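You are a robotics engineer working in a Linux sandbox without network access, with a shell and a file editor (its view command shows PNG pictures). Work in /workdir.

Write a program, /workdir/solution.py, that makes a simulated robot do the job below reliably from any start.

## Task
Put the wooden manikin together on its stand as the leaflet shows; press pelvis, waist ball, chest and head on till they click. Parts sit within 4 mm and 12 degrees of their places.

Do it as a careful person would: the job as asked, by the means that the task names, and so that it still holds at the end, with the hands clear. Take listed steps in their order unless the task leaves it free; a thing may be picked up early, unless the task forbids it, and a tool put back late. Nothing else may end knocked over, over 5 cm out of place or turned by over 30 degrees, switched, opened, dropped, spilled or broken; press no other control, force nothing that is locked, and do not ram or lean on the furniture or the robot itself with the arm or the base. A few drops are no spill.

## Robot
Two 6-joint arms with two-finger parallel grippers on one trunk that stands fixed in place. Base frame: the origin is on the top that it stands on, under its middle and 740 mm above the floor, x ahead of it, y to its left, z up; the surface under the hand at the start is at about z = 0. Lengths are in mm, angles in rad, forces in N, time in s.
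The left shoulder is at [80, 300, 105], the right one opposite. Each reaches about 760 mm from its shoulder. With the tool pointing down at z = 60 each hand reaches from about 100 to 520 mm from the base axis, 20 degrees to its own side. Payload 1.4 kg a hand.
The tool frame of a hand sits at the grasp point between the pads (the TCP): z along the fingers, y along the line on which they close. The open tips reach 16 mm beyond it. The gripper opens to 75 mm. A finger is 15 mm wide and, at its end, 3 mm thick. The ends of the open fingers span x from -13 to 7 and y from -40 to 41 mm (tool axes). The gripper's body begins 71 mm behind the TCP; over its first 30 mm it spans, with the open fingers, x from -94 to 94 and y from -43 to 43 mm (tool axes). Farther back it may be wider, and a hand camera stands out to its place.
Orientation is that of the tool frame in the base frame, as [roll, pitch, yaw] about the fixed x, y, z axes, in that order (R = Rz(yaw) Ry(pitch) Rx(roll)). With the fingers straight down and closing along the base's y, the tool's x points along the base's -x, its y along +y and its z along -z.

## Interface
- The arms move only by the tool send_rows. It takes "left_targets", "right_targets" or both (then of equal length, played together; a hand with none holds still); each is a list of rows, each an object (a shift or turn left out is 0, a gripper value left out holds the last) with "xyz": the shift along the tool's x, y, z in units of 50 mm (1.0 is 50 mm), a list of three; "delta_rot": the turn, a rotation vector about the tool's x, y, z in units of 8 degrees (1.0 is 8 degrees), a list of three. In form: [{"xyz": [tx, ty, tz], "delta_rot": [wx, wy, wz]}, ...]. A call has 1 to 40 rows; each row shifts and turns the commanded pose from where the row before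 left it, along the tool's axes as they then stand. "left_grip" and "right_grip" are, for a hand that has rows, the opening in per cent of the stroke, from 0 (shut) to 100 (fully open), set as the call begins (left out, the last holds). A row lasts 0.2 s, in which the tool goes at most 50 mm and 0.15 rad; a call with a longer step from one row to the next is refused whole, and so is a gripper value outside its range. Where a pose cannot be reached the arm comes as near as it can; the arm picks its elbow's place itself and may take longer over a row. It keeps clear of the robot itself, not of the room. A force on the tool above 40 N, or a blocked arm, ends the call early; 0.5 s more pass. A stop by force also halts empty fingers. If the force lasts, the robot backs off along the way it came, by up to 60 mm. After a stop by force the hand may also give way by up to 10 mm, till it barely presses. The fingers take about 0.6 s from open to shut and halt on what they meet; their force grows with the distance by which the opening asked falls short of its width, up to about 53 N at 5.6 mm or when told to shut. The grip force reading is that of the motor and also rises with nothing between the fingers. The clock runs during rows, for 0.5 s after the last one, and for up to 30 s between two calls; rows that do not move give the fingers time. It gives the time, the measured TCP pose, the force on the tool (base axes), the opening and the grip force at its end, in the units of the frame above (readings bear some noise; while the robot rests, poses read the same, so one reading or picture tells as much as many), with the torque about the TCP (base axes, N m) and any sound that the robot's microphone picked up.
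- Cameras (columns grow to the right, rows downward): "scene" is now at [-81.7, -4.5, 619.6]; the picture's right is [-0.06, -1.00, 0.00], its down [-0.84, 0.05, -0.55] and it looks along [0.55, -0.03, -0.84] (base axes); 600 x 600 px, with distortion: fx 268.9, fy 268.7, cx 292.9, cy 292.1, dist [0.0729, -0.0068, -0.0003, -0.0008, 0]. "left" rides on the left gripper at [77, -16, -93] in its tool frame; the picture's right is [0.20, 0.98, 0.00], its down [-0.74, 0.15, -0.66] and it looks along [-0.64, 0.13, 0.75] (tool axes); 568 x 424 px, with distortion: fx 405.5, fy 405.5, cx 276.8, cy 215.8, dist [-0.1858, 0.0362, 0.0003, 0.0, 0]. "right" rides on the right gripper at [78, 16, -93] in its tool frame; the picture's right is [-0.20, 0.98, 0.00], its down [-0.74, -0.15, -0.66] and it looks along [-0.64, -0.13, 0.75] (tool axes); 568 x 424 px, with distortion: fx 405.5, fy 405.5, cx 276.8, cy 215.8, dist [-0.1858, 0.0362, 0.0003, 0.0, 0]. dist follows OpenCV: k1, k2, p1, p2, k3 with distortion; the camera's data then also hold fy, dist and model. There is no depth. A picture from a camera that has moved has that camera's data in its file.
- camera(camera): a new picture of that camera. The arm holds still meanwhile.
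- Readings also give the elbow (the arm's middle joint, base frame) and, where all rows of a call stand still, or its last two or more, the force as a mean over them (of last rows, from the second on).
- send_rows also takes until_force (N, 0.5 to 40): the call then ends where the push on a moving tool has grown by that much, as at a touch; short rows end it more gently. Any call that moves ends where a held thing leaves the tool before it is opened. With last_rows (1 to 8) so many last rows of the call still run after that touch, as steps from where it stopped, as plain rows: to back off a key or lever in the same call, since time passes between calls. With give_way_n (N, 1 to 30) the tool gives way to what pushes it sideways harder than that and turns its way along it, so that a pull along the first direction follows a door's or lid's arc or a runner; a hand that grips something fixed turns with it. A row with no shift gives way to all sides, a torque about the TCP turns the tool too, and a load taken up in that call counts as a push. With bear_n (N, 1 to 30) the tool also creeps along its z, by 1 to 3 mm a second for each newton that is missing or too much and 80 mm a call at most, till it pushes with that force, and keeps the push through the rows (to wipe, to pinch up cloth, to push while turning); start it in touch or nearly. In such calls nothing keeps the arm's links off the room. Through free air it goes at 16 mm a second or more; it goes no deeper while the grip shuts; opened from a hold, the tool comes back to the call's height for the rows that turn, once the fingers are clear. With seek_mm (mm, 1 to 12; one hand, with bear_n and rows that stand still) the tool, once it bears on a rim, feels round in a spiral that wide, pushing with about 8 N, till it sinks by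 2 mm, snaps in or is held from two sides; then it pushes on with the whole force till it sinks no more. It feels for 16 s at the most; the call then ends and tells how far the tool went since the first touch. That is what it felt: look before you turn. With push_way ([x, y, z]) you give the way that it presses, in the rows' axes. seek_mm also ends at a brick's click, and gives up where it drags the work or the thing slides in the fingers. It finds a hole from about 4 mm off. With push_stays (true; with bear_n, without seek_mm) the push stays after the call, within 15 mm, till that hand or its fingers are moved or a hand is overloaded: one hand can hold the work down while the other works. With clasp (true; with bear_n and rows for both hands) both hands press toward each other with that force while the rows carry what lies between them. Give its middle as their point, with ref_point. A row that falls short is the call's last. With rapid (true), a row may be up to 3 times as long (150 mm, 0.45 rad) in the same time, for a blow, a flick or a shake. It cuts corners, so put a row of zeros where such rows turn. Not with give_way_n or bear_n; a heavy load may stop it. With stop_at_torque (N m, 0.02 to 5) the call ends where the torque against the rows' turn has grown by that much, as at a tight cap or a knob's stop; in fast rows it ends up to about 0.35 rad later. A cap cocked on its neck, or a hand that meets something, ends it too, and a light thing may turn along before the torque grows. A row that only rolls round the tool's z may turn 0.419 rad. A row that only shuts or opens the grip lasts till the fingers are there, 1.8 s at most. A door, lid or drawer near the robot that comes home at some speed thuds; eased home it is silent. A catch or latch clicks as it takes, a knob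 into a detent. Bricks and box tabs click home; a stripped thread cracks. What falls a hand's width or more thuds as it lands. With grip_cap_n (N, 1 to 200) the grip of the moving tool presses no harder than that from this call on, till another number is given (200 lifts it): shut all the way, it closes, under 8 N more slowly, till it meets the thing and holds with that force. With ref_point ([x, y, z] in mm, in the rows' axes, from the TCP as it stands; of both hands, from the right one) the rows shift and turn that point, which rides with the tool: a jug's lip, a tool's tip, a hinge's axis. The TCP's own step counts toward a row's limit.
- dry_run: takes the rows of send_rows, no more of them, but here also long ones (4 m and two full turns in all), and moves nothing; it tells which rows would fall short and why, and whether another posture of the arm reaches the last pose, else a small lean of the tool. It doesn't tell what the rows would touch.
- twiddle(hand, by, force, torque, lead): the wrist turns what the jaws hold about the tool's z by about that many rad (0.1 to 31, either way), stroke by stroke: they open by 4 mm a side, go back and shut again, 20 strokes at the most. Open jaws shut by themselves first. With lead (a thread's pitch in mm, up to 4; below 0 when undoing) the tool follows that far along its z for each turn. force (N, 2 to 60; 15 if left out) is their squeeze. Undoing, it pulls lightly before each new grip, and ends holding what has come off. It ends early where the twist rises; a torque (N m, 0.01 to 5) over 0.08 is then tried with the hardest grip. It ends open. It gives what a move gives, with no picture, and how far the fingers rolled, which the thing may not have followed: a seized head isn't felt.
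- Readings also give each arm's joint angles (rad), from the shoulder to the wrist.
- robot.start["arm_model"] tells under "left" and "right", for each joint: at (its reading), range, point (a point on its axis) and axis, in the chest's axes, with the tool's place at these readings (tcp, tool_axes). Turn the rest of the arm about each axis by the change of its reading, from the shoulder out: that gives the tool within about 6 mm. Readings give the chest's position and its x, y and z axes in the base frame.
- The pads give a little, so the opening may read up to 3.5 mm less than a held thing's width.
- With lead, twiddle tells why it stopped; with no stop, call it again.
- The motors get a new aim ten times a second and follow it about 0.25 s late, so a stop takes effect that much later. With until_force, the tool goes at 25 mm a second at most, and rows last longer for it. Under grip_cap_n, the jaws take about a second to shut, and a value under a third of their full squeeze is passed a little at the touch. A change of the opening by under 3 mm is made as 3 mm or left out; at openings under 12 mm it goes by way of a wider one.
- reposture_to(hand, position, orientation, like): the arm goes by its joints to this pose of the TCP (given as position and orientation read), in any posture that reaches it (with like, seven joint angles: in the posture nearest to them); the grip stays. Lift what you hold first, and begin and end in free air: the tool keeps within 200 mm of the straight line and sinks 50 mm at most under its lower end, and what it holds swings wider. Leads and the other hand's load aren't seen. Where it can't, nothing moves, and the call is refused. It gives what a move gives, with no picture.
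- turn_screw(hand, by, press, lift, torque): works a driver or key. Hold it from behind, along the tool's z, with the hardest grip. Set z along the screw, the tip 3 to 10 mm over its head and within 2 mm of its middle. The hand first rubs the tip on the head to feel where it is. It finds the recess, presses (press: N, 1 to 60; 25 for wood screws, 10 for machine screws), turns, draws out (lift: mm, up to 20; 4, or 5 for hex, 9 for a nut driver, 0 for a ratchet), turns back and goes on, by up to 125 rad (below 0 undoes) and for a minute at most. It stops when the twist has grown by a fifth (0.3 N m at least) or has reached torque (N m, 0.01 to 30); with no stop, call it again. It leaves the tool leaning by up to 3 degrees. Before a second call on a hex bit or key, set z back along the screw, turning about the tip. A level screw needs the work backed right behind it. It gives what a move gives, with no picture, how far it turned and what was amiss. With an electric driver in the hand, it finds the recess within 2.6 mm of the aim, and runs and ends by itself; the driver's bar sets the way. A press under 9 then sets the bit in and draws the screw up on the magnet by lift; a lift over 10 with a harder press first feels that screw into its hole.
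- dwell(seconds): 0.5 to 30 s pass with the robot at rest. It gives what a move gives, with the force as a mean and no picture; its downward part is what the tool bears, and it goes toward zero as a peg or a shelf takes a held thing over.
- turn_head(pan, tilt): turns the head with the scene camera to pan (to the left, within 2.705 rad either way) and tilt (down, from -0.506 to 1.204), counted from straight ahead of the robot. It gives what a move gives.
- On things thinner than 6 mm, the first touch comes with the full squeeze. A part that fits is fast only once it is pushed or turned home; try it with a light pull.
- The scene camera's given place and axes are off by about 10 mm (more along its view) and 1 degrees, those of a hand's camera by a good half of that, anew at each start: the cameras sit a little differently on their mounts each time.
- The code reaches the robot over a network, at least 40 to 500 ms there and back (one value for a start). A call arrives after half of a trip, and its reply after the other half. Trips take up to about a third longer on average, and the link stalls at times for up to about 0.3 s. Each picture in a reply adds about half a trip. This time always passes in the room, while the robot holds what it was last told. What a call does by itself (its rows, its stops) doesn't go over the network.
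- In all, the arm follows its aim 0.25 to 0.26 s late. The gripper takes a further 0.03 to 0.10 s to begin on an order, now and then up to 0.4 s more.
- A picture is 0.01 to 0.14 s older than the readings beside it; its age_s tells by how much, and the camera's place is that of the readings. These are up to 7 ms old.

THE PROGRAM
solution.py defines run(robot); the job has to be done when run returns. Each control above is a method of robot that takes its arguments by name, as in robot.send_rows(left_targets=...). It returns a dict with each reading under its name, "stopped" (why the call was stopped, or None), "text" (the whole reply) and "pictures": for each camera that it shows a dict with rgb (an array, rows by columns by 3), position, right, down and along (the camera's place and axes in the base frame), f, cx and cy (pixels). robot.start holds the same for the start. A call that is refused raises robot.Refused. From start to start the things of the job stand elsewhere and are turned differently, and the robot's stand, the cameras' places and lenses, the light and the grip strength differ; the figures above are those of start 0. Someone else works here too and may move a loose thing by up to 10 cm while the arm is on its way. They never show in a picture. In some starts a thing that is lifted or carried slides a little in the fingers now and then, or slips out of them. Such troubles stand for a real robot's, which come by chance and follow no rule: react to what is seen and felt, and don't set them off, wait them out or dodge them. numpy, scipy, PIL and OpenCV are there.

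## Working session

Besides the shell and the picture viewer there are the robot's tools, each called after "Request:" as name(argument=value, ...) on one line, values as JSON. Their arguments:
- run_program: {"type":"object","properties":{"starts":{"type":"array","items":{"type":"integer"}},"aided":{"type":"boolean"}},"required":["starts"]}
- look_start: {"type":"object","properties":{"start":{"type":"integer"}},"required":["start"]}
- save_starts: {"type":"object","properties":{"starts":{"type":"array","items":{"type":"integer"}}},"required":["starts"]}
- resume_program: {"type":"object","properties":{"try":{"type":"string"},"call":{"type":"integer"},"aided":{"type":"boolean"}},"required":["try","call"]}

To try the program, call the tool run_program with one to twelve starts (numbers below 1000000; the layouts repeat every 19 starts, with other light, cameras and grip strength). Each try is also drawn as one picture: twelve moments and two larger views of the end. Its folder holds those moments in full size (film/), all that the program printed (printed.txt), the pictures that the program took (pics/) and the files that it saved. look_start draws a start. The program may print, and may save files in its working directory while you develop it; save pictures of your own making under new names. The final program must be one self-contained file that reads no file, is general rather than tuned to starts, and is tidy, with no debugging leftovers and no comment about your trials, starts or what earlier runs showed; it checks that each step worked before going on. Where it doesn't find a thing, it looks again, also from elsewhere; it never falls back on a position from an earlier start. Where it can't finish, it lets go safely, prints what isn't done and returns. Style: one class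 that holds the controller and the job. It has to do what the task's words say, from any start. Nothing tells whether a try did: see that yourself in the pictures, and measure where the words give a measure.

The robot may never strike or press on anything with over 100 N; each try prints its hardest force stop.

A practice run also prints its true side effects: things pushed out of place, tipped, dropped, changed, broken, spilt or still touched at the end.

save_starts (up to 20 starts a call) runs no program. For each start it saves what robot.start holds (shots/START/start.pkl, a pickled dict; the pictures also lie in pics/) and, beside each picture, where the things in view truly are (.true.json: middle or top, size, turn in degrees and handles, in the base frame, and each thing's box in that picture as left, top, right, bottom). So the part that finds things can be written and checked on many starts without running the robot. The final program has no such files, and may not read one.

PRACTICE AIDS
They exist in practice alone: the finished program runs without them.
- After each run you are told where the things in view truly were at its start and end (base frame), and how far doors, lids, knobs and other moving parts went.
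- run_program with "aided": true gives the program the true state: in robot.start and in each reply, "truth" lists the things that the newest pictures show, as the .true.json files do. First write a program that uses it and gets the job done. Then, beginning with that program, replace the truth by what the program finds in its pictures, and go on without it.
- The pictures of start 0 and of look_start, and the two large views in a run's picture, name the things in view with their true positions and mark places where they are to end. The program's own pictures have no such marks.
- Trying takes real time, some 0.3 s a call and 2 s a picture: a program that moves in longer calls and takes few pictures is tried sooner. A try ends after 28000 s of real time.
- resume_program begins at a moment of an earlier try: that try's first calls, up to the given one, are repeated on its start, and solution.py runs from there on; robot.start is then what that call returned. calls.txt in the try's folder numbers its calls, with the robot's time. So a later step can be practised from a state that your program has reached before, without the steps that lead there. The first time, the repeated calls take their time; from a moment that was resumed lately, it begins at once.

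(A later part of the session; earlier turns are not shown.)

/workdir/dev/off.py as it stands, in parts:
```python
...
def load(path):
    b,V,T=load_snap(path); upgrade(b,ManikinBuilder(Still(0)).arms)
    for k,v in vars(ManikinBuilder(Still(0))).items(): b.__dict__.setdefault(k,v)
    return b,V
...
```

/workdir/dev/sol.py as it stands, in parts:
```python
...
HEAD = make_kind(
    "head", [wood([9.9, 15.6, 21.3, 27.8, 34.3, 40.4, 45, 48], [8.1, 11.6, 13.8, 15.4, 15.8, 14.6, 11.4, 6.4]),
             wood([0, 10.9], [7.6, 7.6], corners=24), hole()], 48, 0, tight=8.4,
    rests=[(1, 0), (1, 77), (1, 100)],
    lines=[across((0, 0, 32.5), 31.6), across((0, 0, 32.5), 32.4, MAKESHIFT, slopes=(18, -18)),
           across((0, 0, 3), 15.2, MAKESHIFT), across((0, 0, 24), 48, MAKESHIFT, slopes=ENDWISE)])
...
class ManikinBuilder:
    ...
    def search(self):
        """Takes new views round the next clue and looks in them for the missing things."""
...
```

```bash
cd /workdir/dev; cat src/25_kinds.py; cat exp/d2.py exp/h2.py exp/main.py; cat t47.py t45.py
```

```text
# ---------------------------------------------------------------- the kit

BOARD_HALF, BOARD_TOP = np.array([250.0, 310.0]), 9.0
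# The leaflet's face lies at x = foot + lean * z from the board's middle.
LEAFLET_FOOT, LEAFLET_LEAN, LEAFLET_HALF, LEAFLET_TOP = 43.0, 0.73, 212.0, 280.0
BOARD_PINS = np.array([(-100, 178), (-100, 118), (-180, 178), (-180, 118), (-180, -122), (-180, -193)])
LEG_SPREAD, ARM_SPREAD, PEG_LENGTH, ROD_TOP = 19.0, 22.0, 10.8, 168.6
LIMB = make_pose(about(0, 0.128), (0, 20.8, -0.9))                # an arm's shoulder, from the top of its pin
ARM_DROOP = make_pose(about(0, -0.05), (0, 0, 0.3))               # how an arm hangs in the play of its pin


def wood(heights, *radii, **options):
    return loft(np.column_stack([heights, *radii]), "wood", **options)


def peg(base, radius=2.28):
    return loft([(base + 0.05, radius), (base + PEG_LENGTH - 1, radius), (base + PEG_LENGTH, radius - 0.7)], "steel", corners=16)


def hole(middle=0.0, radius=2.7):
    return loft([(-0.1, radius), (-0.02, radius)], "hole", (0, middle, 0), corners=12)


def square(middle, half, heights, stuff):
    return block((-half, half), (middle - half, middle + half), heights, stuff)


def sole():
    arc = np.linspace(0, np.pi / 2, 7)
    return solid([(way * (end - radius + (radius - bevel) * np.cos(a)), side * (9.3 - radius + (radius - bevel) * np.sin(a)), z)
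                  for z, bevel in ((0, 0.7), (0.7, 0), (9.4, 0), (10.1, 0.7))
                  for way, end, radius in ((-1, 33.4, 8.1), (1, 11.8, 5.5)) for side in (1, -1) for a in arc], "wood")


def arm_pieces():
    """A bridge with a square pin under it, and the limb that hangs from its end."""
    limb = [ball(0, 9.3, -10, 10, "wood"), wood([-4, -19.9, -35.7, -51.5], [7.3, 8.3, 7.4, 5.7], corners=20),
            ball(-54.5, 6.4, -58.5, -50.5, "wood"), wood([-57.5, -70.8, -84.2, -97.5], [5.8, 6.8, 5.2, 4.2], corners=20),
            wood([-96.5, -105.7, -115, -120.8], [4.9, 7.6, 6.4, 2.7], [3.8, 4.2, 3.6, 1.5], corners=20)]
    return [bevelled((-6.2, 6.2), (-4.2, 20.8), (0, 6.2), "wood"), bevelled((-3, 3), (-3, 3), (-10.5, 1), "steel"),
            *(solid(carry(LIMB, piece.points), "wood") for piece in limb)]


def across(place, width, worth=0.0, headings=(0,), slopes=(0,), frame=np.eye(4)):
    """Lines through a place along which the fingers may close on a part; headings and slopes are in degrees."""
    return [Record(frame=frame @ make_pose(about(2, np.radians(heading)) @ about(0, np.radians(slope)), place),
                   width=width, worth=worth) for heading, slope in product(headings, slopes)]


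def make_grasps(points, lines):
    """The tool poses round some lines in which the closing fingers meet the part nowhere else.

    Some of them come again with the hand leaning to a side, for a part that lies close by something.
    """
    angles, depths = (part.ravel() for part in np.meshgrid(np.arange(0, 360, 6), [1, 5, 8, 11]))
    turns, backs = make_pose(about(1, np.radians(angles))), shift(np.outer(-depths, UP))
    holds = np.interp(depths, [1, 5, 8, 11], [0, -0.1, -0.5, -1.2])
    poses, widths, worth, fit = [np.zeros((0, 4, 4))], [], [], []
    for line in lines:
        local = carry(inverse(line.frame), points)
        beyond = np.abs(local[:, 1]) - line.width / 2
        local[(beyond > 0.3) & (beyond < 10), 1] = line.width / 2 + 2
        local = local[(beyond > 0.3) | (np.linalg.norm(local, axis=1) > 50)]
        clear = np.array([hand_distance("left", carry(inverse(tool), local), line.width + 1.4).min(initial=1) > 0.4
                          for tool in turns @ backs])
        for lean in (0, 0.3, -0.3) if line.width > THIN else (0,):
            taken = clear & (depths > 5) & (angles % 12 == 0) if lean else clear
            poses.append(line.frame @ turns[taken] @ make_pose(about(0, lean)) @ backs[taken])
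            widths += [line.width + 4 * abs(lean)] * taken.sum()
            worth += list(line.worth + holds[taken] - 25 * abs(lean))
            fit += [line.worth > MAKESHIFT and not lean] * taken.sum()
    return Record(poses=np.concatenate(poses), widths=np.array(widths), worth=np.array(worth), fit=np.array(fit))


def make_kind(name, pieces, height, symmetry=1, rests=(), lines=(), tight=0.0):
    """A kind of thing. Its symmetry about z is 1, 2 or 0 for round; its rests are (axis, degrees) from upright.

    A part that is pressed on till it clicks is tight on its peg over the last so many millimetres.
    """
    points = np.concatenate([piece.points for piece in pieces])
    low, high = points.min(0), points.max(0)
    fine, spins, core = skin(pieces, 4), symmetry or 30, None
    if rests:
        core = np.stack(np.meshgrid(*map(np.arange, low + 1, high, [4] * 3)), -1).reshape(-1, 3)
        core = core[distance_to(bundle(pieces, [0] * len(pieces)), core) < 0]
    return Record(name=name, pieces=pieces, height=height, symmetry=symmetry, tight=tight, points=points,
                  middle=(low + high) / 2, radius=np.linalg.norm(points - (low + high) / 2, axis=1).max(),
                  rests=[about(axis, np.radians(degrees)) for axis, degrees in rests],
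                  spins=make_pose(about(2, np.arange(spins) * 2 * np.pi / spins)),
                  wooden=np.array([piece.stuff == "wood" for piece in pieces]),
                  core=core, skin=fine, rough_skin=skin(pieces, 9), grasps=make_grasps(skin(pieces, 2.5) if lines else fine, sum(lines, [])))


MAKESHIFT = -1.5                    # the worth of a grasp that will do to shift a part but not to fit it
THIN = 6.0                          # a grasp that is narrower than this is on a peg
BOTH_WAYS, ALL_ROUND, ENDWISE = (0, 180), range(0, 360, 15), (90, -90)
FORE_AND_AFT = [way * heading for heading in range(50, 131, 8) for way in (1, -1)]
FOOT = make_kind(
    "foot", [sole(), ball(15.6, 7.7, 10.1, 20.1, "wood"), peg(20.1, 2.2), square(0, 3.3, (-0.1, -0.02), "hole")], 20.1,
    rests=[(0, 0), (0, 90), (0, -90), (1, 90), (1, -150)],
    lines=[*(across((x, 0, z), 18.6, 2.2 - 0.2 * z, BOTH_WAYS) for x, z in product((-21, -8, 5), (6, 9, 12))),
           *(across((-10.8, 0, z), 45.2, 1.4 - 0.2 * z, (90, -90)) for z in (6, 9, 12)),
           across((0, 0, 26), 4.4, 0.2, ALL_ROUND), across((0, 0, 29), 4.4, 0.0, ALL_ROUND),
           across((-23, 0, 5), 10.1, MAKESHIFT, slopes=ENDWISE), across((0, 0, 16), 15.4, MAKESHIFT, ALL_ROUND[::2])])
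SHIN = make_kind(
    "shin", [wood(np.linspace(0, 47.5, 7), [6.4, 7.3, 8.45, 9.45, 10.35, 10.2, 8.7]),
             ball(52.6, 8.7, 47.5, 58.1, "wood"), peg(58.1), hole()], 58.1, 0,
    rests=[(1, 0), (1, 84)],
    lines=[across((0, 0, 35), 20.8), across((0, 0, 53), 17.4, -1.2), across((0, 0, 14), 18, MAKESHIFT)])
THIGH = make_kind(
    "thigh", [wood(np.linspace(0, 52, 7), [7.75, 9.5, 10.7, 11.9, 13.05, 13.0, 11.0]),
              ball(55.3, 10.4, 52, 62.1, "wood"), peg(62.1), hole()], 62.1, 0,
    rests=[(1, 0), (1, 82)],
    lines=[across((0, 0, 39), 26.2), across((0, 0, 16), 22.6, MAKESHIFT), across((0, 0, 70), 4.6, MAKESHIFT)])
PELVIS = make_kind(
    "pelvis", [wood([0, 7.1, 12, 17.8, 25.6, 29.7], [17.8, 19.3, 19.05, 18.15, 15.1, 10.6],
                    [28.3, 31.2, 30.6, 29.4, 24.4, 16.5], power=2.7, corners=48),
               peg(29.7), hole(0, 2.2), hole(LEG_SPREAD, 3), hole(-LEG_SPREAD, 3)], 30.4, 2, tight=2.5,
    rests=[(1, 0), (1, 90), (1, 140)],
    lines=[across((0, 0, 9), 38.6, 0, [90]), across((0, 0, 13), 38.6, -0.4, [90]),
           across((0, 0, 9), 62.2, -0.7), across((0, 0, 13), 62.2, -1.1),
           across((0, 11, 14.85), 29.7, MAKESHIFT, slopes=ENDWISE), across((0, 0, 37.5), 4.6, MAKESHIFT, ALL_ROUND[:12:2])])
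WAIST = make_kind(
    "waist ball", [ball(11.4, 15, 0, 22.2, "wood"), peg(22.2), hole()], 22.5, 0, tight=2.5,
    rests=[(1, 0), (1, 70), (1, 125)],
    lines=[across((0, 0, 11.4), 30), across((0, 0, 14.5), 30, -0.4),
           across((0, 0, 11.4), 30, MAKESHIFT, slopes=(25, -25)), across((0, 0, 30), 4.6, MAKESHIFT)])
CHEST = make_kind(
    "chest", [wood([0, 8.8, 17.6, 27, 36.3, 44.6, 51.9], [12, 15, 16.7, 18.5, 19.2, 19.4, 17.8],
                   [19.1, 23.5, 26.2, 29.1, 30.3, 31.3, 28.9], power=2.75, corners=48),
              peg(51.9), hole(), *(square(y, 3.1, (51.9, 52), "hole") for y in (ARM_SPREAD, -ARM_SPREAD))], 52.2, 2, tight=2.5,
    rests=[(1, 0), (1, 85), (1, 145), (0, 75)],
    lines=[across((0, 0, 39), 38.8, 0, [90]), across((0, 0, 42), 62.6, -0.3),
           across((0, 13, 26), 51.9, MAKESHIFT, slopes=ENDWISE), across((9.5, 0, 26), 51.9, MAKESHIFT, slopes=ENDWISE),
           across((0, 0, 59.5), 4.6, MAKESHIFT - 1, ALL_ROUND[:12:2])])
HEAD = make_kind(
    "head", [wood([9.9, 15.6, 21.3, 27.8, 34.3, 40.4, 45, 48], [8.1, 11.6, 13.8, 15.4, 15.8, 14.6, 11.4, 6.4]),
             wood([0, 10.9], [7.6, 7.6], corners=24), hole()], 48, 0, tight=8.4,
    rests=[(1, 0), (1, 77), (1, 100)],
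    lines=[across((0, 0, 32.5), 31.6), across((0, 0, 32.5), 32.4, MAKESHIFT, slopes=(18, -18)),
           across((0, 0, 3), 15.2, MAKESHIFT), across((0, 0, 24), 48, MAKESHIFT, slopes=ENDWISE)])
ARM = make_kind(
    "arm", arm_pieces(), 9, rests=[(1, 90), (1, -90)],
    lines=[across((0, 6, 3.5), 12.4, 0.2, (90, -90)), across((0, 0, 0), 18.6, -0.2, FORE_AND_AFT[4:-4], (0, 12, -12), LIMB),
           across((0, 0, 0), 18.6, -0.6, FORE_AND_AFT[4:-4], (24, -24), LIMB),
           across((0, 0, -21), 16.6, -0.6, [*FORE_AND_AFT, *BOTH_WAYS], frame=LIMB),
           across((0, 0, -34), 15.8, -1.2, [*FORE_AND_AFT, *BOTH_WAYS], frame=LIMB),
           across((0, 0, -71), 13.6, MAKESHIFT, ALL_ROUND[::2], frame=LIMB)])
STAND = make_kind("stand", [loft([(0, 59.8), (13.9, 59.8), (17.8, 55.9)], "black", corners=72),
                            loft([(17.8, 1.85), (ROD_TOP, 1.85)], "steel", corners=12),
                            *(square(y, 2.8, (17.8, 25.8), "steel") for y in (LEG_SPREAD, -LEG_SPREAD))], 17.8, 2)
POST = make_kind("post", [square(0, 7.8, (0, 134), "wood")], 134)
LOOSE_KINDS = (FOOT, FOOT, SHIN, SHIN, THIGH, THIGH, PELVIS, WAIST, CHEST, HEAD)


def figure_kind(seats):
    """The kind of thing that the stand is with the parts that are on their seats."""
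    more = [solid(carry(seat.pose, piece.points), piece.stuff) for seat in seats if seat.pose is not None
            for piece in seat.kind.pieces if piece.middle[2] > 0 or piece.stuff != "hole"]
    return make_kind(STAND.name, STAND.pieces + more, STAND.height)


def make_thing(kind, pose=None):
    """A thing in the room. Its pose is None while it is not known; its haunt is where it was last known to rest."""
    return Record(identity=object(), kind=kind, pose=pose, haunt=None, support=0.0, seen=0, stopovers=0)


def expect(thing, spreads, pose=None, frame=None):
    """Says where the next fit expects a thing, with the spreads of its place (x and y, z) and turn (tilt, yaw).

    The spreads hold at the thing's origin in the base axes, or else in the given frame.
    """
    flat, height, tilt, yaw = spreads
    thing.pose = thing.prior = thing.pose if pose is None else pose
    frame = shift(thing.pose[:3, 3]) if frame is None else frame
    change = np.kron(np.eye(2), frame[:3, :3].T)
    change[:3, 3:] = frame[:3, :3].T @ cross_matrix(thing.pose[:3, 3] - frame[:3, 3])
    thing.firmness = change.T / np.array([flat, flat, height, tilt, tilt, yaw]) ** 2 @ change
    return thing


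def upright(pose, height):
    return make_pose(about(2, heading_of(pose)), (*pose[:2, 3], height))


def middle_of(thing):
    return carry(thing.pose, thing.kind.middle)


def resting(kind, rotation, place):
    """The pose of a thing that rests, so turned, on a place."""
    return make_pose(rotation, place - np.r_[(rotation @ kind.middle)[:2], (kind.points @ rotation[2]).min()])


def headings(kind, rest, count):
    """A resting thing turned about the vertical in so many steps, less those in which it looks the same."""
    different = (1, count, count // 2)[kind.symmetry] if rest[2, 2] > 0.99 else count
    return about(2, np.arange(different) * 2 * np.pi / count) @ rest


def nearest_spin(kind, pose, like):
    """Of the poses in which a thing looks as it does in this one, the one that is turned most like another."""
    if kind.symmetry:
        poses = pose @ kind.spins
        return poses[(poses[:, :3, :3] * like[:3, :3]).sum((1, 2)).argmax()]
    return make_pose(turn(np.cross(like[:3, 2], pose[:3, 2]) / np.sinc(angle_between(like[:3, 2], pose[:3, 2]) / np.pi))
                     @ like[:3, :3], pose[:3, 3])


def make_seats():
    """The parts' seats in the leaflet's order. A seat's pose, in the stand's frame, is None till it is filled."""
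    def seat(name, kind, under, offset=0.0, lead=PEG_LENGTH):
        return Record(name=name, kind=kind, under=under, offset=offset, lead=lead, pose=None, fast=False)

    base = Record(kind=STAND, pose=np.eye(4))
    feet = [seat(hand + " foot", FOOT, base, SIDE[hand] * LEG_SPREAD, 8.0) for hand in HANDS]
    shins = [seat(hand + " shin", SHIN, foot) for hand, foot in zip(HANDS, feet)]
    thighs = [seat(hand + " thigh", THIGH, shin) for hand, shin in zip(HANDS, shins)]
    pelvis = seat("pelvis", PELVIS, thighs[0])
    waist = seat("waist ball", WAIST, pelvis)
    chest = seat("chest", CHEST, waist)
    arms = [seat(hand + " arm", ARM, chest, SIDE[hand] * ARM_SPREAD) for hand in HANDS]
    return [*feet, *shins, *thighs, pelvis, waist, chest, *arms, seat("head", HEAD, chest)]


def seat_on_stand(seat):
    """Where a part belongs in the stand's frame, going by the part that it rests on. The pelvis goes by the rod."""
    pose = seat.under.pose @ shift((0, seat.offset, seat.under.kind.height))
    if seat.kind is PELVIS:
        return shift(UP * (pose[2, 3] + 0.3))
    if seat.offset:
        return pose @ make_pose(about(2, np.pi * (seat.kind is ARM and seat.offset < 0)))
    return pose @ make_pose(about(2, -heading_of(pose)))
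def run(robot):
    b=begin(robot); out=[]
    try:
        t=next(t for t in b.things if t.kind.name=='head'); t.pose=shift((-1.5,0.3,1.4))@t.pose; hand='right'
        tools=((t.pose@HEAD.spins)[None]@HEAD.grasps.poses[:,None]).reshape(-1,4,4); W=np.repeat(HEAD.grasps.widths,30)
        b.grip(hand,40); q=b.joints_for(hand,tools); ok=np.nonzero((joint_room(q)>0.03)&(b.headroom(hand,tools,W+8)>-1.5)&(W<40))[0]
        room=own_room(hand,b.links(hand,q[ok]),W[ok]+8); inward=unit((arm_foot(hand)-middle_of(t))*(1,1,0))
        for k in (-room).argsort()[:330]:
            i=ok[k]; qs=b.joints_for(hand,shift(np.outer(np.arange(-30,16,1.5),inward))@tools[i])
            if joint_room(qs).min()<0: continue
            line=np.r_[np.linspace(b.joints(hand),qs[0],10)[1:-1],qs]
            aims=list(link_poses(hand,line)[-1]); steps=[inverse(a)@e for a,e in zip([b.arms[hand].aim]+aims,aims)]
            rows=[{"xyz":(s[:3,3]/ROW_SHIFT).tolist(),"delta_rot":(turn_vector(s[:3,:3])/ROW_TURN).tolist()} for s in steps]
            r=b.robot.dry_run(**{hand+'_targets':rows}); out.append((i,room[k],tools[i],b.headroom(hand,tools[i],W[i]+8),line,r['text']))
        _pk.dump(out,open('dry.pkl','wb'))
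    except Exception: log(_tb.format_exc()); print(_tb.format_exc()[-400:])
def run(robot):
    b=begin(robot)
    try:
        b.look_round(); t=next(t for t in b.things if t.kind is HEAD)
        for _ in range(8):
            b.checkpoint()
            try:
                if t.stopovers: break
                if b.holder(t): b.deliver(b.holder(t),[])
                elif b.clues: b.search()
                else:
                    for tight in (False,True):
                        plan=b.plan_part(t,[],tight)
                        if np.isfinite(plan.cost): break
                    log('PLAN',plan.hand,plan.purpose,plan.manner.spare,plan.cost,middle_of(t),plan.width,np.degrees(b.joints_for(plan.hand,t.pose@plan.grasp)))
                    b.pick(plan)
            except Setback as e: log('SETBACK',e); b.take_stock()
    except Exception: log(_tb.format_exc()); print(_tb.format_exc()[-400:])
def run(robot):
    b=begin(robot)
    try: b.build()
    except Exception: log(_tb.format_exc()); print(_tb.format_exc()[-400:])
from off import *
import re
D=pickle.load(open(sorted(glob.glob('/workdir/runs/*_start21/dry.pkl'))[-1],'rb')); R=[]
for i,room,tool,hr,line,t in D:
    m=re.search(r'[Rr]ows? (\d+)',t); n=int(m.group(1)) if m else 41
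    R.append((-30+1.5*(n-9),room,hr,HEAD.grasps.worth[i//30],*tool[:3,2],*tool[:3,1],*np.degrees(line[28])))
R=np.array(R); print(len(R)); print(R[(-R[:,0]).argsort()[:22]]); print(np.histogram(R[:,0],[-99,-20,-10,-5,0,3,6,9,30])[0]); print(np.corrcoef(R[:,0],R[:,1])[0,1])
from t30 import *
b,_=load('/workdir/tmp/lay_2.pkl')
for s in b.seats[:-1]:
    seat_it(b,s,next(t for t in b.things if t.kind is s.kind))
t=next(t for t in b.things if t.kind is HEAD); h='right'
tools=((t.pose@HEAD.spins)[None]@HEAD.grasps.poses[:,None]); W=np.repeat(HEAD.grasps.widths,30); wo=np.repeat(HEAD.grasps.worth,30); tools=tools.reshape(-1,4,4)
q=b.joints_for(h,tools); e=joint_room(q); hr=b.headroom(h,tools,W+8)
ok=np.nonzero((e>0)&(hr>-0.7))[0]; print(len(ok))
own=own_room(h,b.links(h,q[ok]),W[ok]+8); own2=own_room(h,b.links(h,b.joints_for(h,tools[ok]@shift(UP*-40))),W[ok]+8)
for k in (-own).argsort()[:14]: print(ok[k],'  own %.1f %.1f ease %.2f hr %.1f'%(own[k],own2[k],e[ok[k]],hr[ok[k]]),W[ok[k]].round(),wo[ok[k]].round(1),np.degrees(q[ok[k]]).round(),tools[ok[k],:3,2],tools[ok[k],:3,1])
p=b.plan_part(t,[b.seat_pose(b.seats[-1])],True); print(p.cost, vars(p).get('purpose'), 'grasp' in vars(p) and np.degrees(b.joints_for(p.hand,t.pose@p.grasp)))
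```

```bash
cd /workdir/dev; cat > t48.py <<'EOF'
from off import *
import re,collections
D=pickle.load(open(sorted(glob.glob('/workdir/runs/*_start21/dry.pkl'))[-1],'rb'))
C=collections.Counter(re.sub(r'[-\d.]+','N',t) for *_,t in D)
for k,v in C.most_common(): print(v,k[:600]);print()
n=0
for i,room,tool,hr,line,t in D:
    m=re.search(r'[Rr]ows? (\d+)',t); r=int(m.group(1)) if m else 41
    mg=-30+1.5*(r-9)
    if mg>=4.5: print(i,mg,room.round(),hr.round(1),HEAD.grasps.worth[i//30].round(1),HEAD.grasps.widths[i//30],tool[:3,2].round(2),tool[:3,1].round(2),np.degrees(line[28]).round())
EOF
./r t48.py; cat off.py; cat devhooks.py
```

```text
75 right hand would fall short: row N, N, N, N, N, N, N, N, N, N, N, N, N, N, N, N, N, N, N, N, N, N, N, N, N, N, N, N, N, N, N (row N: the arm would meet the robot's body; short by N mm and N rad; no clear posture reaches the last pose from here)

19 right hand would fall short: row N (row N: the arm would meet the robot's body; short by N mm and N rad; no clear posture reaches the last pose from here)

18 every row is in reach

17 right hand would fall short: row N, N, N, N, N, N, N, N, N, N, N, N, N, N, N, N, N, N, N, N (row N: the arm would meet the robot's body; short by N mm and N rad; no clear posture reaches the last pose from here)

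14 right hand would fall short: row N, N, N, N, N, N, N, N, N, N, N, N, N, N, N, N, N, N, N, N, N, N, N, N, N (row N: the arm would meet the robot's body; short by N mm and N rad; no clear posture reaches the last pose from here)

13 right hand would fall short: row N, N, N, N, N, N, N, N, N, N, N, N, N, N, N, N, N, N, N (row N: the arm would meet the robot's body; short by N mm and N rad; no clear posture reaches the last pose from here)

13 right hand would fall short: row N, N, N, N, N, N, N, N, N, N, N, N, N, N, N, N, N, N, N, N, N, N, N, N, N, N, N, N, N (row N: the arm would meet the robot's body; short by N mm and N rad; no clear posture reaches the last pose from here)

11 right hand would fall short: row N, N, N, N, N, N, N, N, N, N, N, N, N, N, N, N, N, N (row N: the arm would meet the robot's body; short by N mm and N rad; no clear posture reaches the last pose from here)

11 right hand would fall short: row N, N, N, N, N, N, N, N, N, N, N, N, N, N, N, N, N, N, N, N, N, N, N, N, N, N, N, N, N, N, N, N, N (row N: the arm would meet the robot's body; short by N mm and N rad; no clear posture reaches the last pose from here)

9 right hand would fall short: row N, N, N, N, N, N, N, N, N, N, N (row N: the arm would meet the robot's body; short by N mm and N rad; no clear posture reaches the last pose from here)

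9 right hand would fall short: row N, N, N, N, N, N, N, N, N, N, N, N, N, N, N, N, N, N, N, N, N, N, N, N, N, N, N, N, N, N (row N: the arm would meet the robot's body; short by N mm and N rad; no clear posture reaches the last pose from here)

9 right hand would fall short: row N, N, N, N, N, N, N, N, N, N, N, N, N, N, N, N, N, N, N, N, N, N, N, N, N, N (row N: the arm would meet the robot's body; short by N mm and N rad; no clear posture reaches the last pose from here)

9 right hand would fall short: row N, N, N, N, N, N, N, N, N, N, N, N, N, N, N, N, N, N, N, N, N, N (row N: the arm would meet the robot's body; short by N mm and N rad; no clear posture reaches the last pose from here)

9 right hand would fall short: row N, N, N, N, N, N, N, N, N, N, N, N, N, N, N, N, N, N, N, N, N, N, N, N, N, N, N, N, N, N, N, N (row N: the arm would meet the robot's body; short by N mm and N rad; no clear posture reaches the last pose from here)

8 right hand would fall short: row N, N, N, N, N, N, N, N, N, N, N, N, N, N, N, N, N, N, N, N, N (row N: the arm would meet the robot's body; short by N mm and N rad; no clear posture reaches the last pose from here)

8 right hand would fall short: row N, N, N, N, N, N, N, N, N, N, N, N, N, N, N, N (row N: the arm would meet the robot's body; short by N mm and N rad; no clear posture reaches the last pose from here)

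7 right hand would fall short: row N, N, N, N, N, N, N, N, N, N, N, N, N, N, N (row N: the arm would meet the robot's body; short by N mm and N rad; no clear posture reaches the last pose from here)

7 right hand would fall short: row N, N, N, N, N, N, N, N, N, N, N, N, N, N, N, N, N, N, N, N, N, N, N, N, N, N, N, N, N, N, N, N, N, N (row N: the arm would meet the robot's body; short by N mm and N rad; no clear posture reaches the last pose from here)

6 right hand would fall short: row N, N, N, N, N, N, N, N, N, N, N, N, N, N, N, N, N, N, N, N, N, N, N, N (row N: the arm would meet the robot's body; short by N mm and N rad; no clear posture reaches the last pose from here)

5 right hand would fall short: row N, N, N, N, N, N, N, N, N, N, N, N, N, N (row N: the arm would meet the robot's body; short by N mm and N rad; no clear posture reaches the last pose from here)

5 right hand would fall short: row N, N, N, N, N, N, N, N, N, N, N, N, N, N, N, N, N, N, N, N, N, N, N, N, N, N, N, N (row N: the arm would meet the robot's body; short by N mm and N rad; no clear posture reaches the last pose from here)

4 right hand would fall short: row N, N, N, N, N, N, N, N, N, N, N, N (row N: the arm would meet the robot's body; short by N mm and N rad; no clear posture reaches the last pose from here)

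4 right hand would fall short: row N, N, N, N, N, N, N, N, N, N, N, N, N, N, N, N, N (row N: the arm would meet the robot's body; short by N mm and N rad; no clear posture reaches the last pose from here)

4 right hand would fall short: row N, N, N, N, N, N, N, N, N, N, N, N, N, N, N, N, N, N, N, N, N, N, N (row N: the arm would meet the robot's body; short by N mm and N rad; no clear posture reaches the last pose from here)

3 right hand would fall short: row N, N, N, N, N, N, N, N, N, N, N, N, N (row N: the arm would meet the robot's body; short by N mm and N rad; no clear posture reaches the last pose from here)

3 right hand would fall short: row N, N, N, N, N, N, N, N, N (row N: the arm would meet the robot's body; short by N mm and N rad; no clear posture reaches the last pose from here)

3 right hand would fall short: row N, N, N, N, N, N, N, N, N, N (row N: the arm would meet the robot's body; short by N mm and N rad; no clear posture reaches the last pose from here; it does with the tool turned by [N, N, N] rad about the base axes)

3 right hand would fall short: row N, N, N, N, N, N, N, N, N, N, N, N, N, N, N, N, N, N, N, N, N, N, N, N, N, N, N, N, N, N, N, N, N, N, N (row N: the arm would meet the robot's body; short by N mm and N rad; no clear posture reaches the last pose from here)

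2 right hand would fall short: row N, N, N, N, N, N, N, N, N, N (row N: the arm would meet the robot's body; short by N mm and N rad; no clear posture reaches the last pose from here)

2 right hand would fall short: row N, N, N, N, N, N, N, N, N (row N: the arm would meet the robot's body; short by N mm and N rad; no clear posture reaches the last pose from here; it does with the tool turned by [N, N, N] rad about the base axes)

2 right hand would fall short: row N, N, N, N, N, N, N (row N: the arm would meet the robot's body; short by N mm and N rad; no clear posture reaches the last pose from here)

2 right hand would fall short: row N, N, N, N, N (row N: the arm would meet the robot's body; short by N mm and N rad; no clear posture reaches the last pose from here)

2 right hand would fall short: row N, N, N, N, N, N, N (row N: the arm would meet the robot's body; short by N mm and N rad; no clear posture reaches the last pose from here; it does with the tool turned by [N, N, N] rad about the base axes)

2 right hand would fall short: row N, N, N, N, N (row N: the arm would meet the robot's body; short by N mm and N rad; no clear posture reaches the last pose from here; it does with the tool turned by [N, N, N] rad about the base axes)

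2 right hand would fall short: row N, N, N, N, N, N, N, N, N, N, N, N, N, N, N, N, N, N, N, N, N, N, N, N, N, N, N (row N: the arm would meet the robot's body; short by N mm and N rad; no clear posture reaches the last pose from here)

1 right hand would fall short: row N, N, N, N (row N: the arm would meet the robot's body; short by N mm and N rad; no clear posture reaches the last pose from here; it does with the tool turned by [N, N, N] rad about the base axes)

1 right hand would fall short: row N, N, N, N, N, N, N, N (row N: the arm would meet the robot's body; short by N mm and N rad; no clear posture reaches the last pose from here)

1 right hand would fall short: row N, N, N, N, N, N, N, N, N, N, N, N (row N: the arm would meet the robot's body; short by N mm and N rad; no clear posture reaches the last pose from here; it does with the tool turned by [N, N, N] rad about the base axes)

1 right hand would fall short: row N, N, N, N, N, N, N, N (row N: the arm would meet the robot's body; short by N mm and N rad; no clear posture reaches the last pose from here; it does with the tool turned by [N, N, N] rad about the base axes)

1 right hand would fall short: row N, N, N, N, N, N, N, N, N, N, N (row N: the arm would meet the robot's body; short by N mm and N rad; no clear posture reaches the last pose from here; it does with the tool turned by [N, N, N] rad about the base axes)

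8835 10.5 -19.0 -0.0 -8.7 32.800000000000004 [-0.58  0.2  -0.79] [ 0.66  0.69 -0.31] [ -8.   5. 143.  66.  85.  38.]
10638 4.5 -21.0 -0.4 -8.7 32.800000000000004 [-0.58  0.2  -0.79] [ 0.73  0.54 -0.41] [-10.   3. 144.  67.  86.  48.]
6797 6.0 -21.0 -0.0 -1.2 31.6 [-0.56 -0.02 -0.83] [ 0.65  0.61 -0.45] [  3.  -0. 142.  68.  91.  54.]
5822 4.5 -21.0 -0.0 -1.2 31.6 [-0.56 -0.02 -0.83] [-0.65 -0.61  0.45] [  31.  -11.  143.   75.   75. -102.]
6827 9.0 -21.0 -0.4 -1.2 31.6 [-0.61  0.07 -0.79] [ 0.65  0.61 -0.45] [ -2.   4. 142.  68.  89.  50.]
5792 6.0 -21.0 -0.4 -1.2 31.6 [-0.61  0.07 -0.79] [-0.65 -0.61  0.45] [  25.   -9.  143.   76.   73. -109.]
5762 6.0 -22.0 -0.6 -1.2 31.6 [-0.66  0.15 -0.74] [-0.65 -0.61  0.45] [  18.   -6.  142.   78.   71. -115.]
8776 9.0 -23.0 -1.1 -8.7 32.800000000000004 [-0.5  -0.23 -0.83] [ 0.62  0.57 -0.54] [ 16.  -2. 141.  70.  96.  66.]
8746 9.0 -23.0 -0.7 -8.7 32.800000000000004 [-0.38 -0.39 -0.84] [ 0.66  0.53 -0.54] [ 27.  -6. 142.  72. 101.  79.]
10549 9.0 -23.0 -0.7 -8.7 32.800000000000004 [-0.38 -0.39 -0.84] [ 0.52  0.66 -0.54] [ 28.  -4. 141.  70. 101.  69.]
10519 6.0 -27.0 -0.9 -8.7 32.800000000000004 [-0.21 -0.5  -0.84] [ 0.47  0.7  -0.54] [ 40.  -7. 142.  71. 105.  75.]
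10577 18.0 -30.0 6.6 -8.7 32.800000000000004 [-0.23  0.01 -0.97] [ 0.75  0.64 -0.17] [  3. -27. 150.  67.  90.  52.]
9677 18.0 -31.0 3.7 -8.0 32.800000000000004 [-0.23  0.01 -0.97] [ 0.75  0.64 -0.17] [  3. -27. 150.  66.  90.  52.]
8744 18.0 -31.0 7.3 -8.7 32.800000000000004 [-0.1  -0.14 -0.98] [ 0.83  0.53 -0.16] [ 17. -37. 151.  70.  97.  74.]
10547 18.0 -31.0 7.3 -8.7 32.800000000000004 [-0.1  -0.14 -0.98] [ 0.71  0.68 -0.17] [ 19. -34. 150.  68.  97.  64.]
9647 18.0 -32.0 4.4 -8.0 32.800000000000004 [-0.1  -0.14 -0.98] [ 0.71  0.68 -0.17] [ 19. -34. 151.  67.  97.  64.]
8774 18.0 -32.0 7.0 -8.7 32.800000000000004 [-0.21  0.02 -0.98] [ 0.8   0.59 -0.16] [  1. -29. 151.  67.  90.  54.]
10517 18.0 -32.0 6.2 -8.7 32.800000000000004 [ 0.04 -0.28 -0.96] [ 0.67  0.72 -0.18] [ 39. -37. 150.  71. 105.  80.]
9617 18.0 -32.0 3.3 -8.0 32.800000000000004 [ 0.04 -0.28 -0.96] [ 0.67  0.72 -0.18] [ 39. -37. 151.  70. 105.  80.]
7874 18.0 -32.0 4.0 -8.0 32.800000000000004 [-0.21  0.02 -0.98] [ 0.8   0.59 -0.16] [  1. -29. 151.  66.  90.  54.]
7844 18.0 -32.0 4.4 -8.0 32.800000000000004 [-0.1  -0.14 -0.98] [ 0.83  0.53 -0.16] [ 17. -37. 152.  69.  97.  73.]
6765 18.0 -37.0 8.6 -1.2 31.6 [-0.2   0.16 -0.97] [ 0.8   0.6  -0.07] [-11. -28. 152.  66.  85.  41.]
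4965 18.0 -37.0 5.7 -0.5 31.6 [-0.2   0.16 -0.97] [ 0.8   0.6  -0.07] [-11. -28. 152.  65.  85.  41.]
6615 18.0 -38.0 8.5 -1.2 31.6 [ 0.11 -0.26 -0.96] [ 0.8   0.6  -0.07] [ 42. -45. 152.  74. 106.  94.]
3165 18.0 -38.0 2.8 -0.1 31.6 [-0.2   0.16 -0.97] [ 0.8   0.6  -0.07] [-10. -28. 153.  64.  85.  41.]
3135 18.0 -39.0 3.2 -0.1 31.6 [-0.14  0.07 -0.99] [ 0.8   0.6  -0.07] [ -4. -35. 154.  65.  88.  48.]
1215 18.0 -39.0 -1.1 0.0 31.6 [ 0.11 -0.26 -0.96] [ 0.8   0.6  -0.07] [ 40. -45. 154.  71. 107.  92.]
1365 18.0 -40.0 -1.1 0.0 31.6 [-0.2   0.16 -0.97] [ 0.8   0.6  -0.07] [-10. -28. 154.  63.  85.  42.]
1335 18.0 -40.0 -0.7 0.0 31.6 [-0.14  0.07 -0.99] [ 0.8   0.6  -0.07] [ -4. -34. 154.  64.  88.  48.]
"""offline helpers"""
import sys,pickle,json,glob,time
sys.path.insert(0,'/workdir/dev')
import sol
from sol import *
class Still:
    def __init__(s,n): s.start=pickle.load(open(f'/workdir/shots/{n%19}/start.pkl','rb'))
def raw_survey(n):
    return pickle.load(open(glob.glob(f'/workdir/runs/*_start{n}/survey.pkl')[0],'rb'))['views']
def truth(n):
    out={}
    for f in sorted(glob.glob(f'/workdir/shots/{n%19}/pics/*.true.json')):
        for t in json.load(open(f))['things']:
            if 'manikin' in t['name']: out[(t['name'],tuple(t['centre']))]=t
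    return list(out.values())
def sheet(ims,cols,name='a',sc=1):
    ims=[cv2.resize(i,None,fx=sc,fy=sc,interpolation=cv2.INTER_AREA if sc<1 else cv2.INTER_CUBIC) if sc!=1 else i for i in ims]
    H=max(i.shape[0] for i in ims);W=max(i.shape[1] for i in ims)
    M=np.zeros(((len(ims)+cols-1)//cols*H,cols*W,3),np.uint8)
    for k,i in enumerate(ims): M[k//cols*H:k//cols*H+i.shape[0],k%cols*W:k%cols*W+i.shape[1]]=i if i.ndim==3 else i[...,None]
    cv2.imwrite(f'/workdir/tmp/{name}.png',M[...,::-1])
def load_views(n):
    b=ManikinBuilder(Still(n)); V=[]
    for r in raw_survey(n):
        p=dict(rgb=r.rgb,f=r.focal[0],fy=r.focal[1],cx=r.centre[0],cy=r.centre[1],dist=r.dist,position=r.given[:3,3],right=r.given[:3,0],down=r.given[:3,1],along=r.given[:3,2])
        b.reading=dict(b.reading); b.reading[r.hand+'_position']=r.read_tool[:3,3]; b.reading[r.hand+'_orientation']=Rotation.from_matrix(r.read_tool[:3,:3]).as_euler('xyz'); b.arms[r.hand].play=r.play
        b.reading[r.hand+'_finger_gap']=r.gap
        V.append(b.make_view(r.hand,p)); V[-1].other_hand=[]
    return b,V
def old_views(run):
    """the 90 picture runs"""
    L=[p for p in pickle.load(open(f'/workdir/runs/{run}/log.pkl','rb')) if p['cam']!='scene']
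    b=ManikinBuilder(Still(int(run.split('start')[1]))); V=[]
    for i,p in enumerate(L):
        h=p['cam']; b.reading=p['r']
        k=[0,1,3,4,5,6]
        b.arms[h].play=p['dirn'][h] if 'dirn' in p else np.tanh((np.array(p['r'][h+'_joint angles'])-L[i-1]['r'][h+'_joint angles'])[k]/0.01)
        V.append(b.make_view(h,p)); V[-1].tag=p['tag']; V[-1].other_hand=[]
    return b,V
def save_state(b,V,name,**k):
    W=[Record(**{a:x for a,x in vars(v).items() if a not in('tones','usable','open')}) for v in V]
    T=[(t.kind.name,t.pose) for t in b.things]
    pickle.dump(dict(arms=b.arms,V=W,T=T,board=getattr(b,'board',None),**k),open(f'/workdir/tmp/{name}.pkl','wb'))
def load_state(name,n=0):
    d=pickle.load(open(f'/workdir/tmp/{name}.pkl','rb')); b=ManikinBuilder(Still(n)); b.arms=d['arms']; b.board=d['board']
    b.things=[make_thing(KIND[k],p) for k,p in d['T']]
    if b.things: b.stand=b.things[0]
    for v in d['V']: b.develop(v)
    return b,d['V'],d
def show_fit(b,V,T,size=200,cols=8,pick=slice(0,2)):
    ims=[]
    for t in T:
        c=middle_of(t); ims+=[overlay(b,v,b.things,c,t.kind.radius*1.1,size) for v in nearest_views(V,c,9)[pick]]
    sheet(ims,cols)
def compare(b,n):
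    T=truth(n); A=[t['centre'] for t in T if t['name']=='manikin arm']; sx,sy=np.mean(A,0)[:2]-[90,5]
    T=[t for t in T if t['name'][8:] in KIND and t['name'][8:] not in('arm','stand')]
    F=[t for t in b.things if t.kind.name not in('arm','stand','post')]
    G=make_pose(position=np.r_[b.things[0].pose[:2,3]-[sx,sy],0]); pairs=[]
    for t in T:
        c=[f for f in F if f.kind.name==t['name'][8:] and np.linalg.norm(middle_of(f)-carry(G,t['centre']))<20]
        if c: pairs.append((t,c[0]))
        else: print('   MISSED',t['name'],t['centre'],t['tilt'])
    for f in F:
        if not any(f is p[1] for p in pairs): print('   EXTRA',f.kind.name,middle_of(f),f.support)
    S=np.array([t['centre'] for t,_ in pairs]);D=np.array([middle_of(f) for _,f in pairs]); a=S[:,:2]-S[:,:2].mean(0);d=D[:,:2]-D[:,:2].mean(0)
    yaw=np.arctan2((a[:,0]*d[:,1]-a[:,1]*d[:,0]).sum(),(a*d).sum()); E=np.c_[d-a@about(2,yaw)[:2,:2].T,D[:,2]-S[:,2]]
    tilt=np.array([np.degrees(np.arccos(f.pose[2,2]))-t['tilt'] for t,f in pairs])
    print(n,len(pairs),'of',len(T),'max err',np.abs(E).max(0),'tilt',tilt.round(0),'support',np.array([f.support for _,f in pairs]))

def plot(series,size=(260,300),title=''):
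    """series: list of (x,y,colour)"""
    im=np.full(size+(3,),255,np.uint8); X=np.concatenate([np.ravel(s[0]) for s in series]); Y=np.concatenate([np.ravel(s[1]) for s in series])
    lo=np.array([X.min(),Y.min()]); hi=np.array([X.max(),Y.max()]); sp=hi-lo+1e-9
    f=lambda x,y:(int(15+(x-lo[0])/sp[0]*(size[1]-30)),int(size[0]-20-(y-lo[1])/sp[1]*(size[0]-40)))
    cv2.line(im,f(lo[0],0),f(hi[0],0),(190,)*3); cv2.line(im,f(0,lo[1]),f(0,hi[1]),(190,)*3)
    for x,y,c in series:
        for a,b in zip(np.ravel(x),np.ravel(y)): cv2.circle(im,f(a,b),2,{'r':(255,0,0),'g':(0,160,0),'b':(0,0,255),'k':(0,0,0)}[c],-1)
    cv2.putText(im,f'{title} y {lo[1]:.1f}..{hi[1]:.1f}',(2,12),0,.42,(0,0,0)); cv2.putText(im,f'x {lo[0]:.1f}..{hi[0]:.1f}',(2,size[0]-4),0,.42,(0,0,0)); im[:,-1]=0; im[-1]=0
    return im
SURVEYS={0:'021_start0',**{n:f'027_start{n}' for n in (1,2,4,5,9,13,14,17)},**{n%19:f'028_start{n}' for n in (22,25,26,27,29,30,31,34,35,37)}}
def dump(b,V,path):
    with open(path,'wb') as f: sol._P(f).dump((sol._state(b),[sol._bare(v) for v in V],[]))
def load(path):
    b,V,T=load_snap(path); upgrade(b,ManikinBuilder(Still(0)).arms)
    for k,v in vars(ManikinBuilder(Still(0))).items(): b.__dict__.setdefault(k,v)
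    return b,V
def quiet(q=True): sol._LOG['quiet']=q
import pickle as _pk, time as _time, os as _os, sys as _sys, glob as _glob, traceback as _tb
np.set_printoptions(precision=2,suppress=True,linewidth=220)
_LOG={'f':None,'t0':_time.time(),'calls':0,'quiet':False,'n':0,'live':False}
KIND={k.name:k for k in (FOOT,SHIN,THIGH,PELVIS,WAIST,CHEST,HEAD,ARM,STAND,POST)}
def log(*a):
    if _LOG['quiet']: return
    a=[round(float(x),2) if isinstance(x,(float,np.floating)) else x for x in a]
    if _LOG['f'] is None: print(*a)
    else: print(f"[{_LOG['calls']} {_time.time()-_LOG['t0']:.0f}s]",*a,file=_LOG['f'],flush=True)
def _log_move(self,hand,n,options):
    r=self.reading; d=deviation(self.read_pose(hand),self.arms[hand].aim)
    extra=[l for l in r['text'].split('\n') if l.strip() and not l.startswith(('left_','right_','t:','chest','head pan','left joints','right joints','truth'))]
    log('  mv',hand[0],n,{k:round(v,1) if isinstance(v,float) else v for k,v in options.items()} or '','at',self.tool(hand)[:3,3].round(1),'lag',d[:3].round(1),'F',r[hand+'_force'],'gap',r[hand+'_finger_gap'],r[hand+'_grip_force'],r['stopped'] or '',extra or '')
ManikinBuilder.log_move=_log_move
def crop(view,point,half,size=240,up=None,im=None):
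    uv,z=project(view.pose,np.array([point,np.array(point)+UP*10],float))
    s=half*FOCAL/z[0]/(size/2); d=unit(uv[0]-uv[1])
    A=np.array([[d[1],d[0]],[-d[0],d[1]]])*s
    M=np.c_[A,uv[0]-A@[size/2,size/2]]
    return cv2.warpAffine(view.rgb if im is None else im,M,(size,size),flags=cv2.INTER_CUBIC|cv2.WARP_INVERSE_MAP),M
def overlay(b,view,things,point,half,size=240,match=True):
    im,M=crop(view,point,half,size); Mi=cv2.invertAffineTransform(M); sc=b.screens(view)
    for t in things:
        if t.pose is None: continue
        e=visible_edges(view,t,sc,4)
        if not len(e.points): continue
        uv=project(view.pose,carry(t.pose,e.points))[0]
        for p in uv@Mi[:,:2].T+Mi[:,2]:
            x,y=np.round(p).astype(int)
            if 0<=x<size-1 and 0<=y<size-1: im[y:y+1+(size>300),x:x+1+(size>300)]=(0,255,255)
    return im
class _P(_pk.Pickler):
    def persistent_id(s,o): return o.name if isinstance(o,Record) and hasattr(o,'grasps') and hasattr(o,'spins') and KIND.get(o.name) is o else None
class _U(_pk.Unpickler):
    def persistent_load(s,n): return KIND[n]
def _bare(v):
    d={a:x for a,x in vars(v).items() if a not in('tones','usable','open','rgb','filled','other_hand')}
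    d['png']=cv2.imencode('.png',v.rgb)[1]; d['filled']=np.packbits(v.filled); d['other_hand']=[(None,p,m,o) for _,p,m,o in v.other_hand]; return Record(**d)
def _dress(b,v):
    v.rgb=cv2.imdecode(v.png,1); v.filled=np.unpackbits(v.filled).reshape(HEIGHT,WIDTH)>0
    v.other_hand=[(a[0],)+r[1:] for a,r in zip(hand_screens('left',np.eye(4),0,PALM),v.other_hand)]
    if b.arms[v.hand].mount is not None: b.develop(v)
    return v
def _state(b): return {k:v for k,v in vars(b).items() if k not in('robot','last_edges','reading')}|{'reading':{k:v for k,v in b.reading.items() if k not in('pictures','truth')}}
def _snap(self,tag,views,things,point=None,half=None):
    if not _LOG['live']: return
    point=middle_of(things[0]) if point is None else point
    ims=[overlay(self,v,things,point,half or max(45,things[0].kind.radius*1.2),400) for v in views]
    cv2.imwrite(f"s_{_LOG['calls']:04d}_{tag}.jpg",np.hstack(ims)[...,::-1],[cv2.IMWRITE_JPEG_QUALITY,90])
    with open(f"v_{_LOG['calls']:04d}_{tag}.pkl",'wb') as f: _P(f).dump((_state(self),[_bare(v) for v in views],things))
ManikinBuilder.snap=_snap
ManikinBuilder.log_view=lambda s,v:None
def _keep_survey(self,views,tag='survey'):
    if _LOG['live']:
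        with open(f'v_{tag}.pkl','wb') as f: _P(f).dump((_state(self),[_bare(v) for v in views],[]))
ManikinBuilder.keep_survey=_keep_survey
def _checkpoint(self):
    if _LOG['live']:
        log('CHECKPOINT',_LOG['calls'],self.reading['t'])
        with open(f"ck_{_LOG['calls']:04d}.pkl",'wb') as f: _P(f).dump((_state(self),[],[]))
ManikinBuilder.checkpoint=_checkpoint
def load_snap(path):
    st,V,T=_U(open(path,'rb')).load(); b=ManikinBuilder.__new__(ManikinBuilder); b.__dict__.update(st)
    return b,[_dress(b,v) for v in V],T
class Counting:
    def __init__(s,robot): s._r=robot; s.start=robot.start; s.Refused=robot.Refused; s.truth=robot.start.get('truth')
    def __getattr__(s,n):
        f=getattr(s._r,n)
        def g(*a,**k):
            r=f(*a,**k); _LOG['calls']+=1
            if 'truth' in r and r.get('pictures'): s.truth=r['truth']
            return r
        return g
def begin(robot):
    _LOG['f']=open('log.txt','w'); _LOG['t0']=_time.time(); _LOG['live']=True; cv2.setNumThreads(1)
    b=ManikinBuilder(Counting(robot))
    if robot.start['t']>1:
        path=open('/workdir/dev/resume.txt').read().strip(); c=load_snap(path)[0]
        _LOG['calls']=int(_os.path.basename(path).split('_')[1][:4])
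        log('resumed',path,c.reading['t'],robot.start['t'],[(c.reading[h+'_position'],robot.start[h+'_position']) for h in HANDS])
        del c.reading; fresh=b.arms; b.__dict__.update(c.__dict__); upgrade(b,fresh)
    return b
def upgrade(b,fresh):
    for h in HANDS: b.arms[h].__dict__.update(vars(fresh[h])|vars(b.arms[h]))
    for t in b.things: t.__dict__.update(vars(make_thing(t.kind))|vars(t))
    for a in b.arms.values():
        if a.held and a.pinched is None: a.pinched=carry(inverse(a.grasp),PINCH)
    old=b.seats; b.seats=make_seats()
    for s,o in zip(b.seats,old): s.pose=o.pose; s.fast=o.pose is not None
    if b.figure: b.figure.kind=figure_kind(b.seats)
def _count(self):
    _LOG['n']+=1
    if _LOG['n']>_LOG.get('most',6): raise Exception('too many setbacks')
ManikinBuilder.count_setback=_count
```

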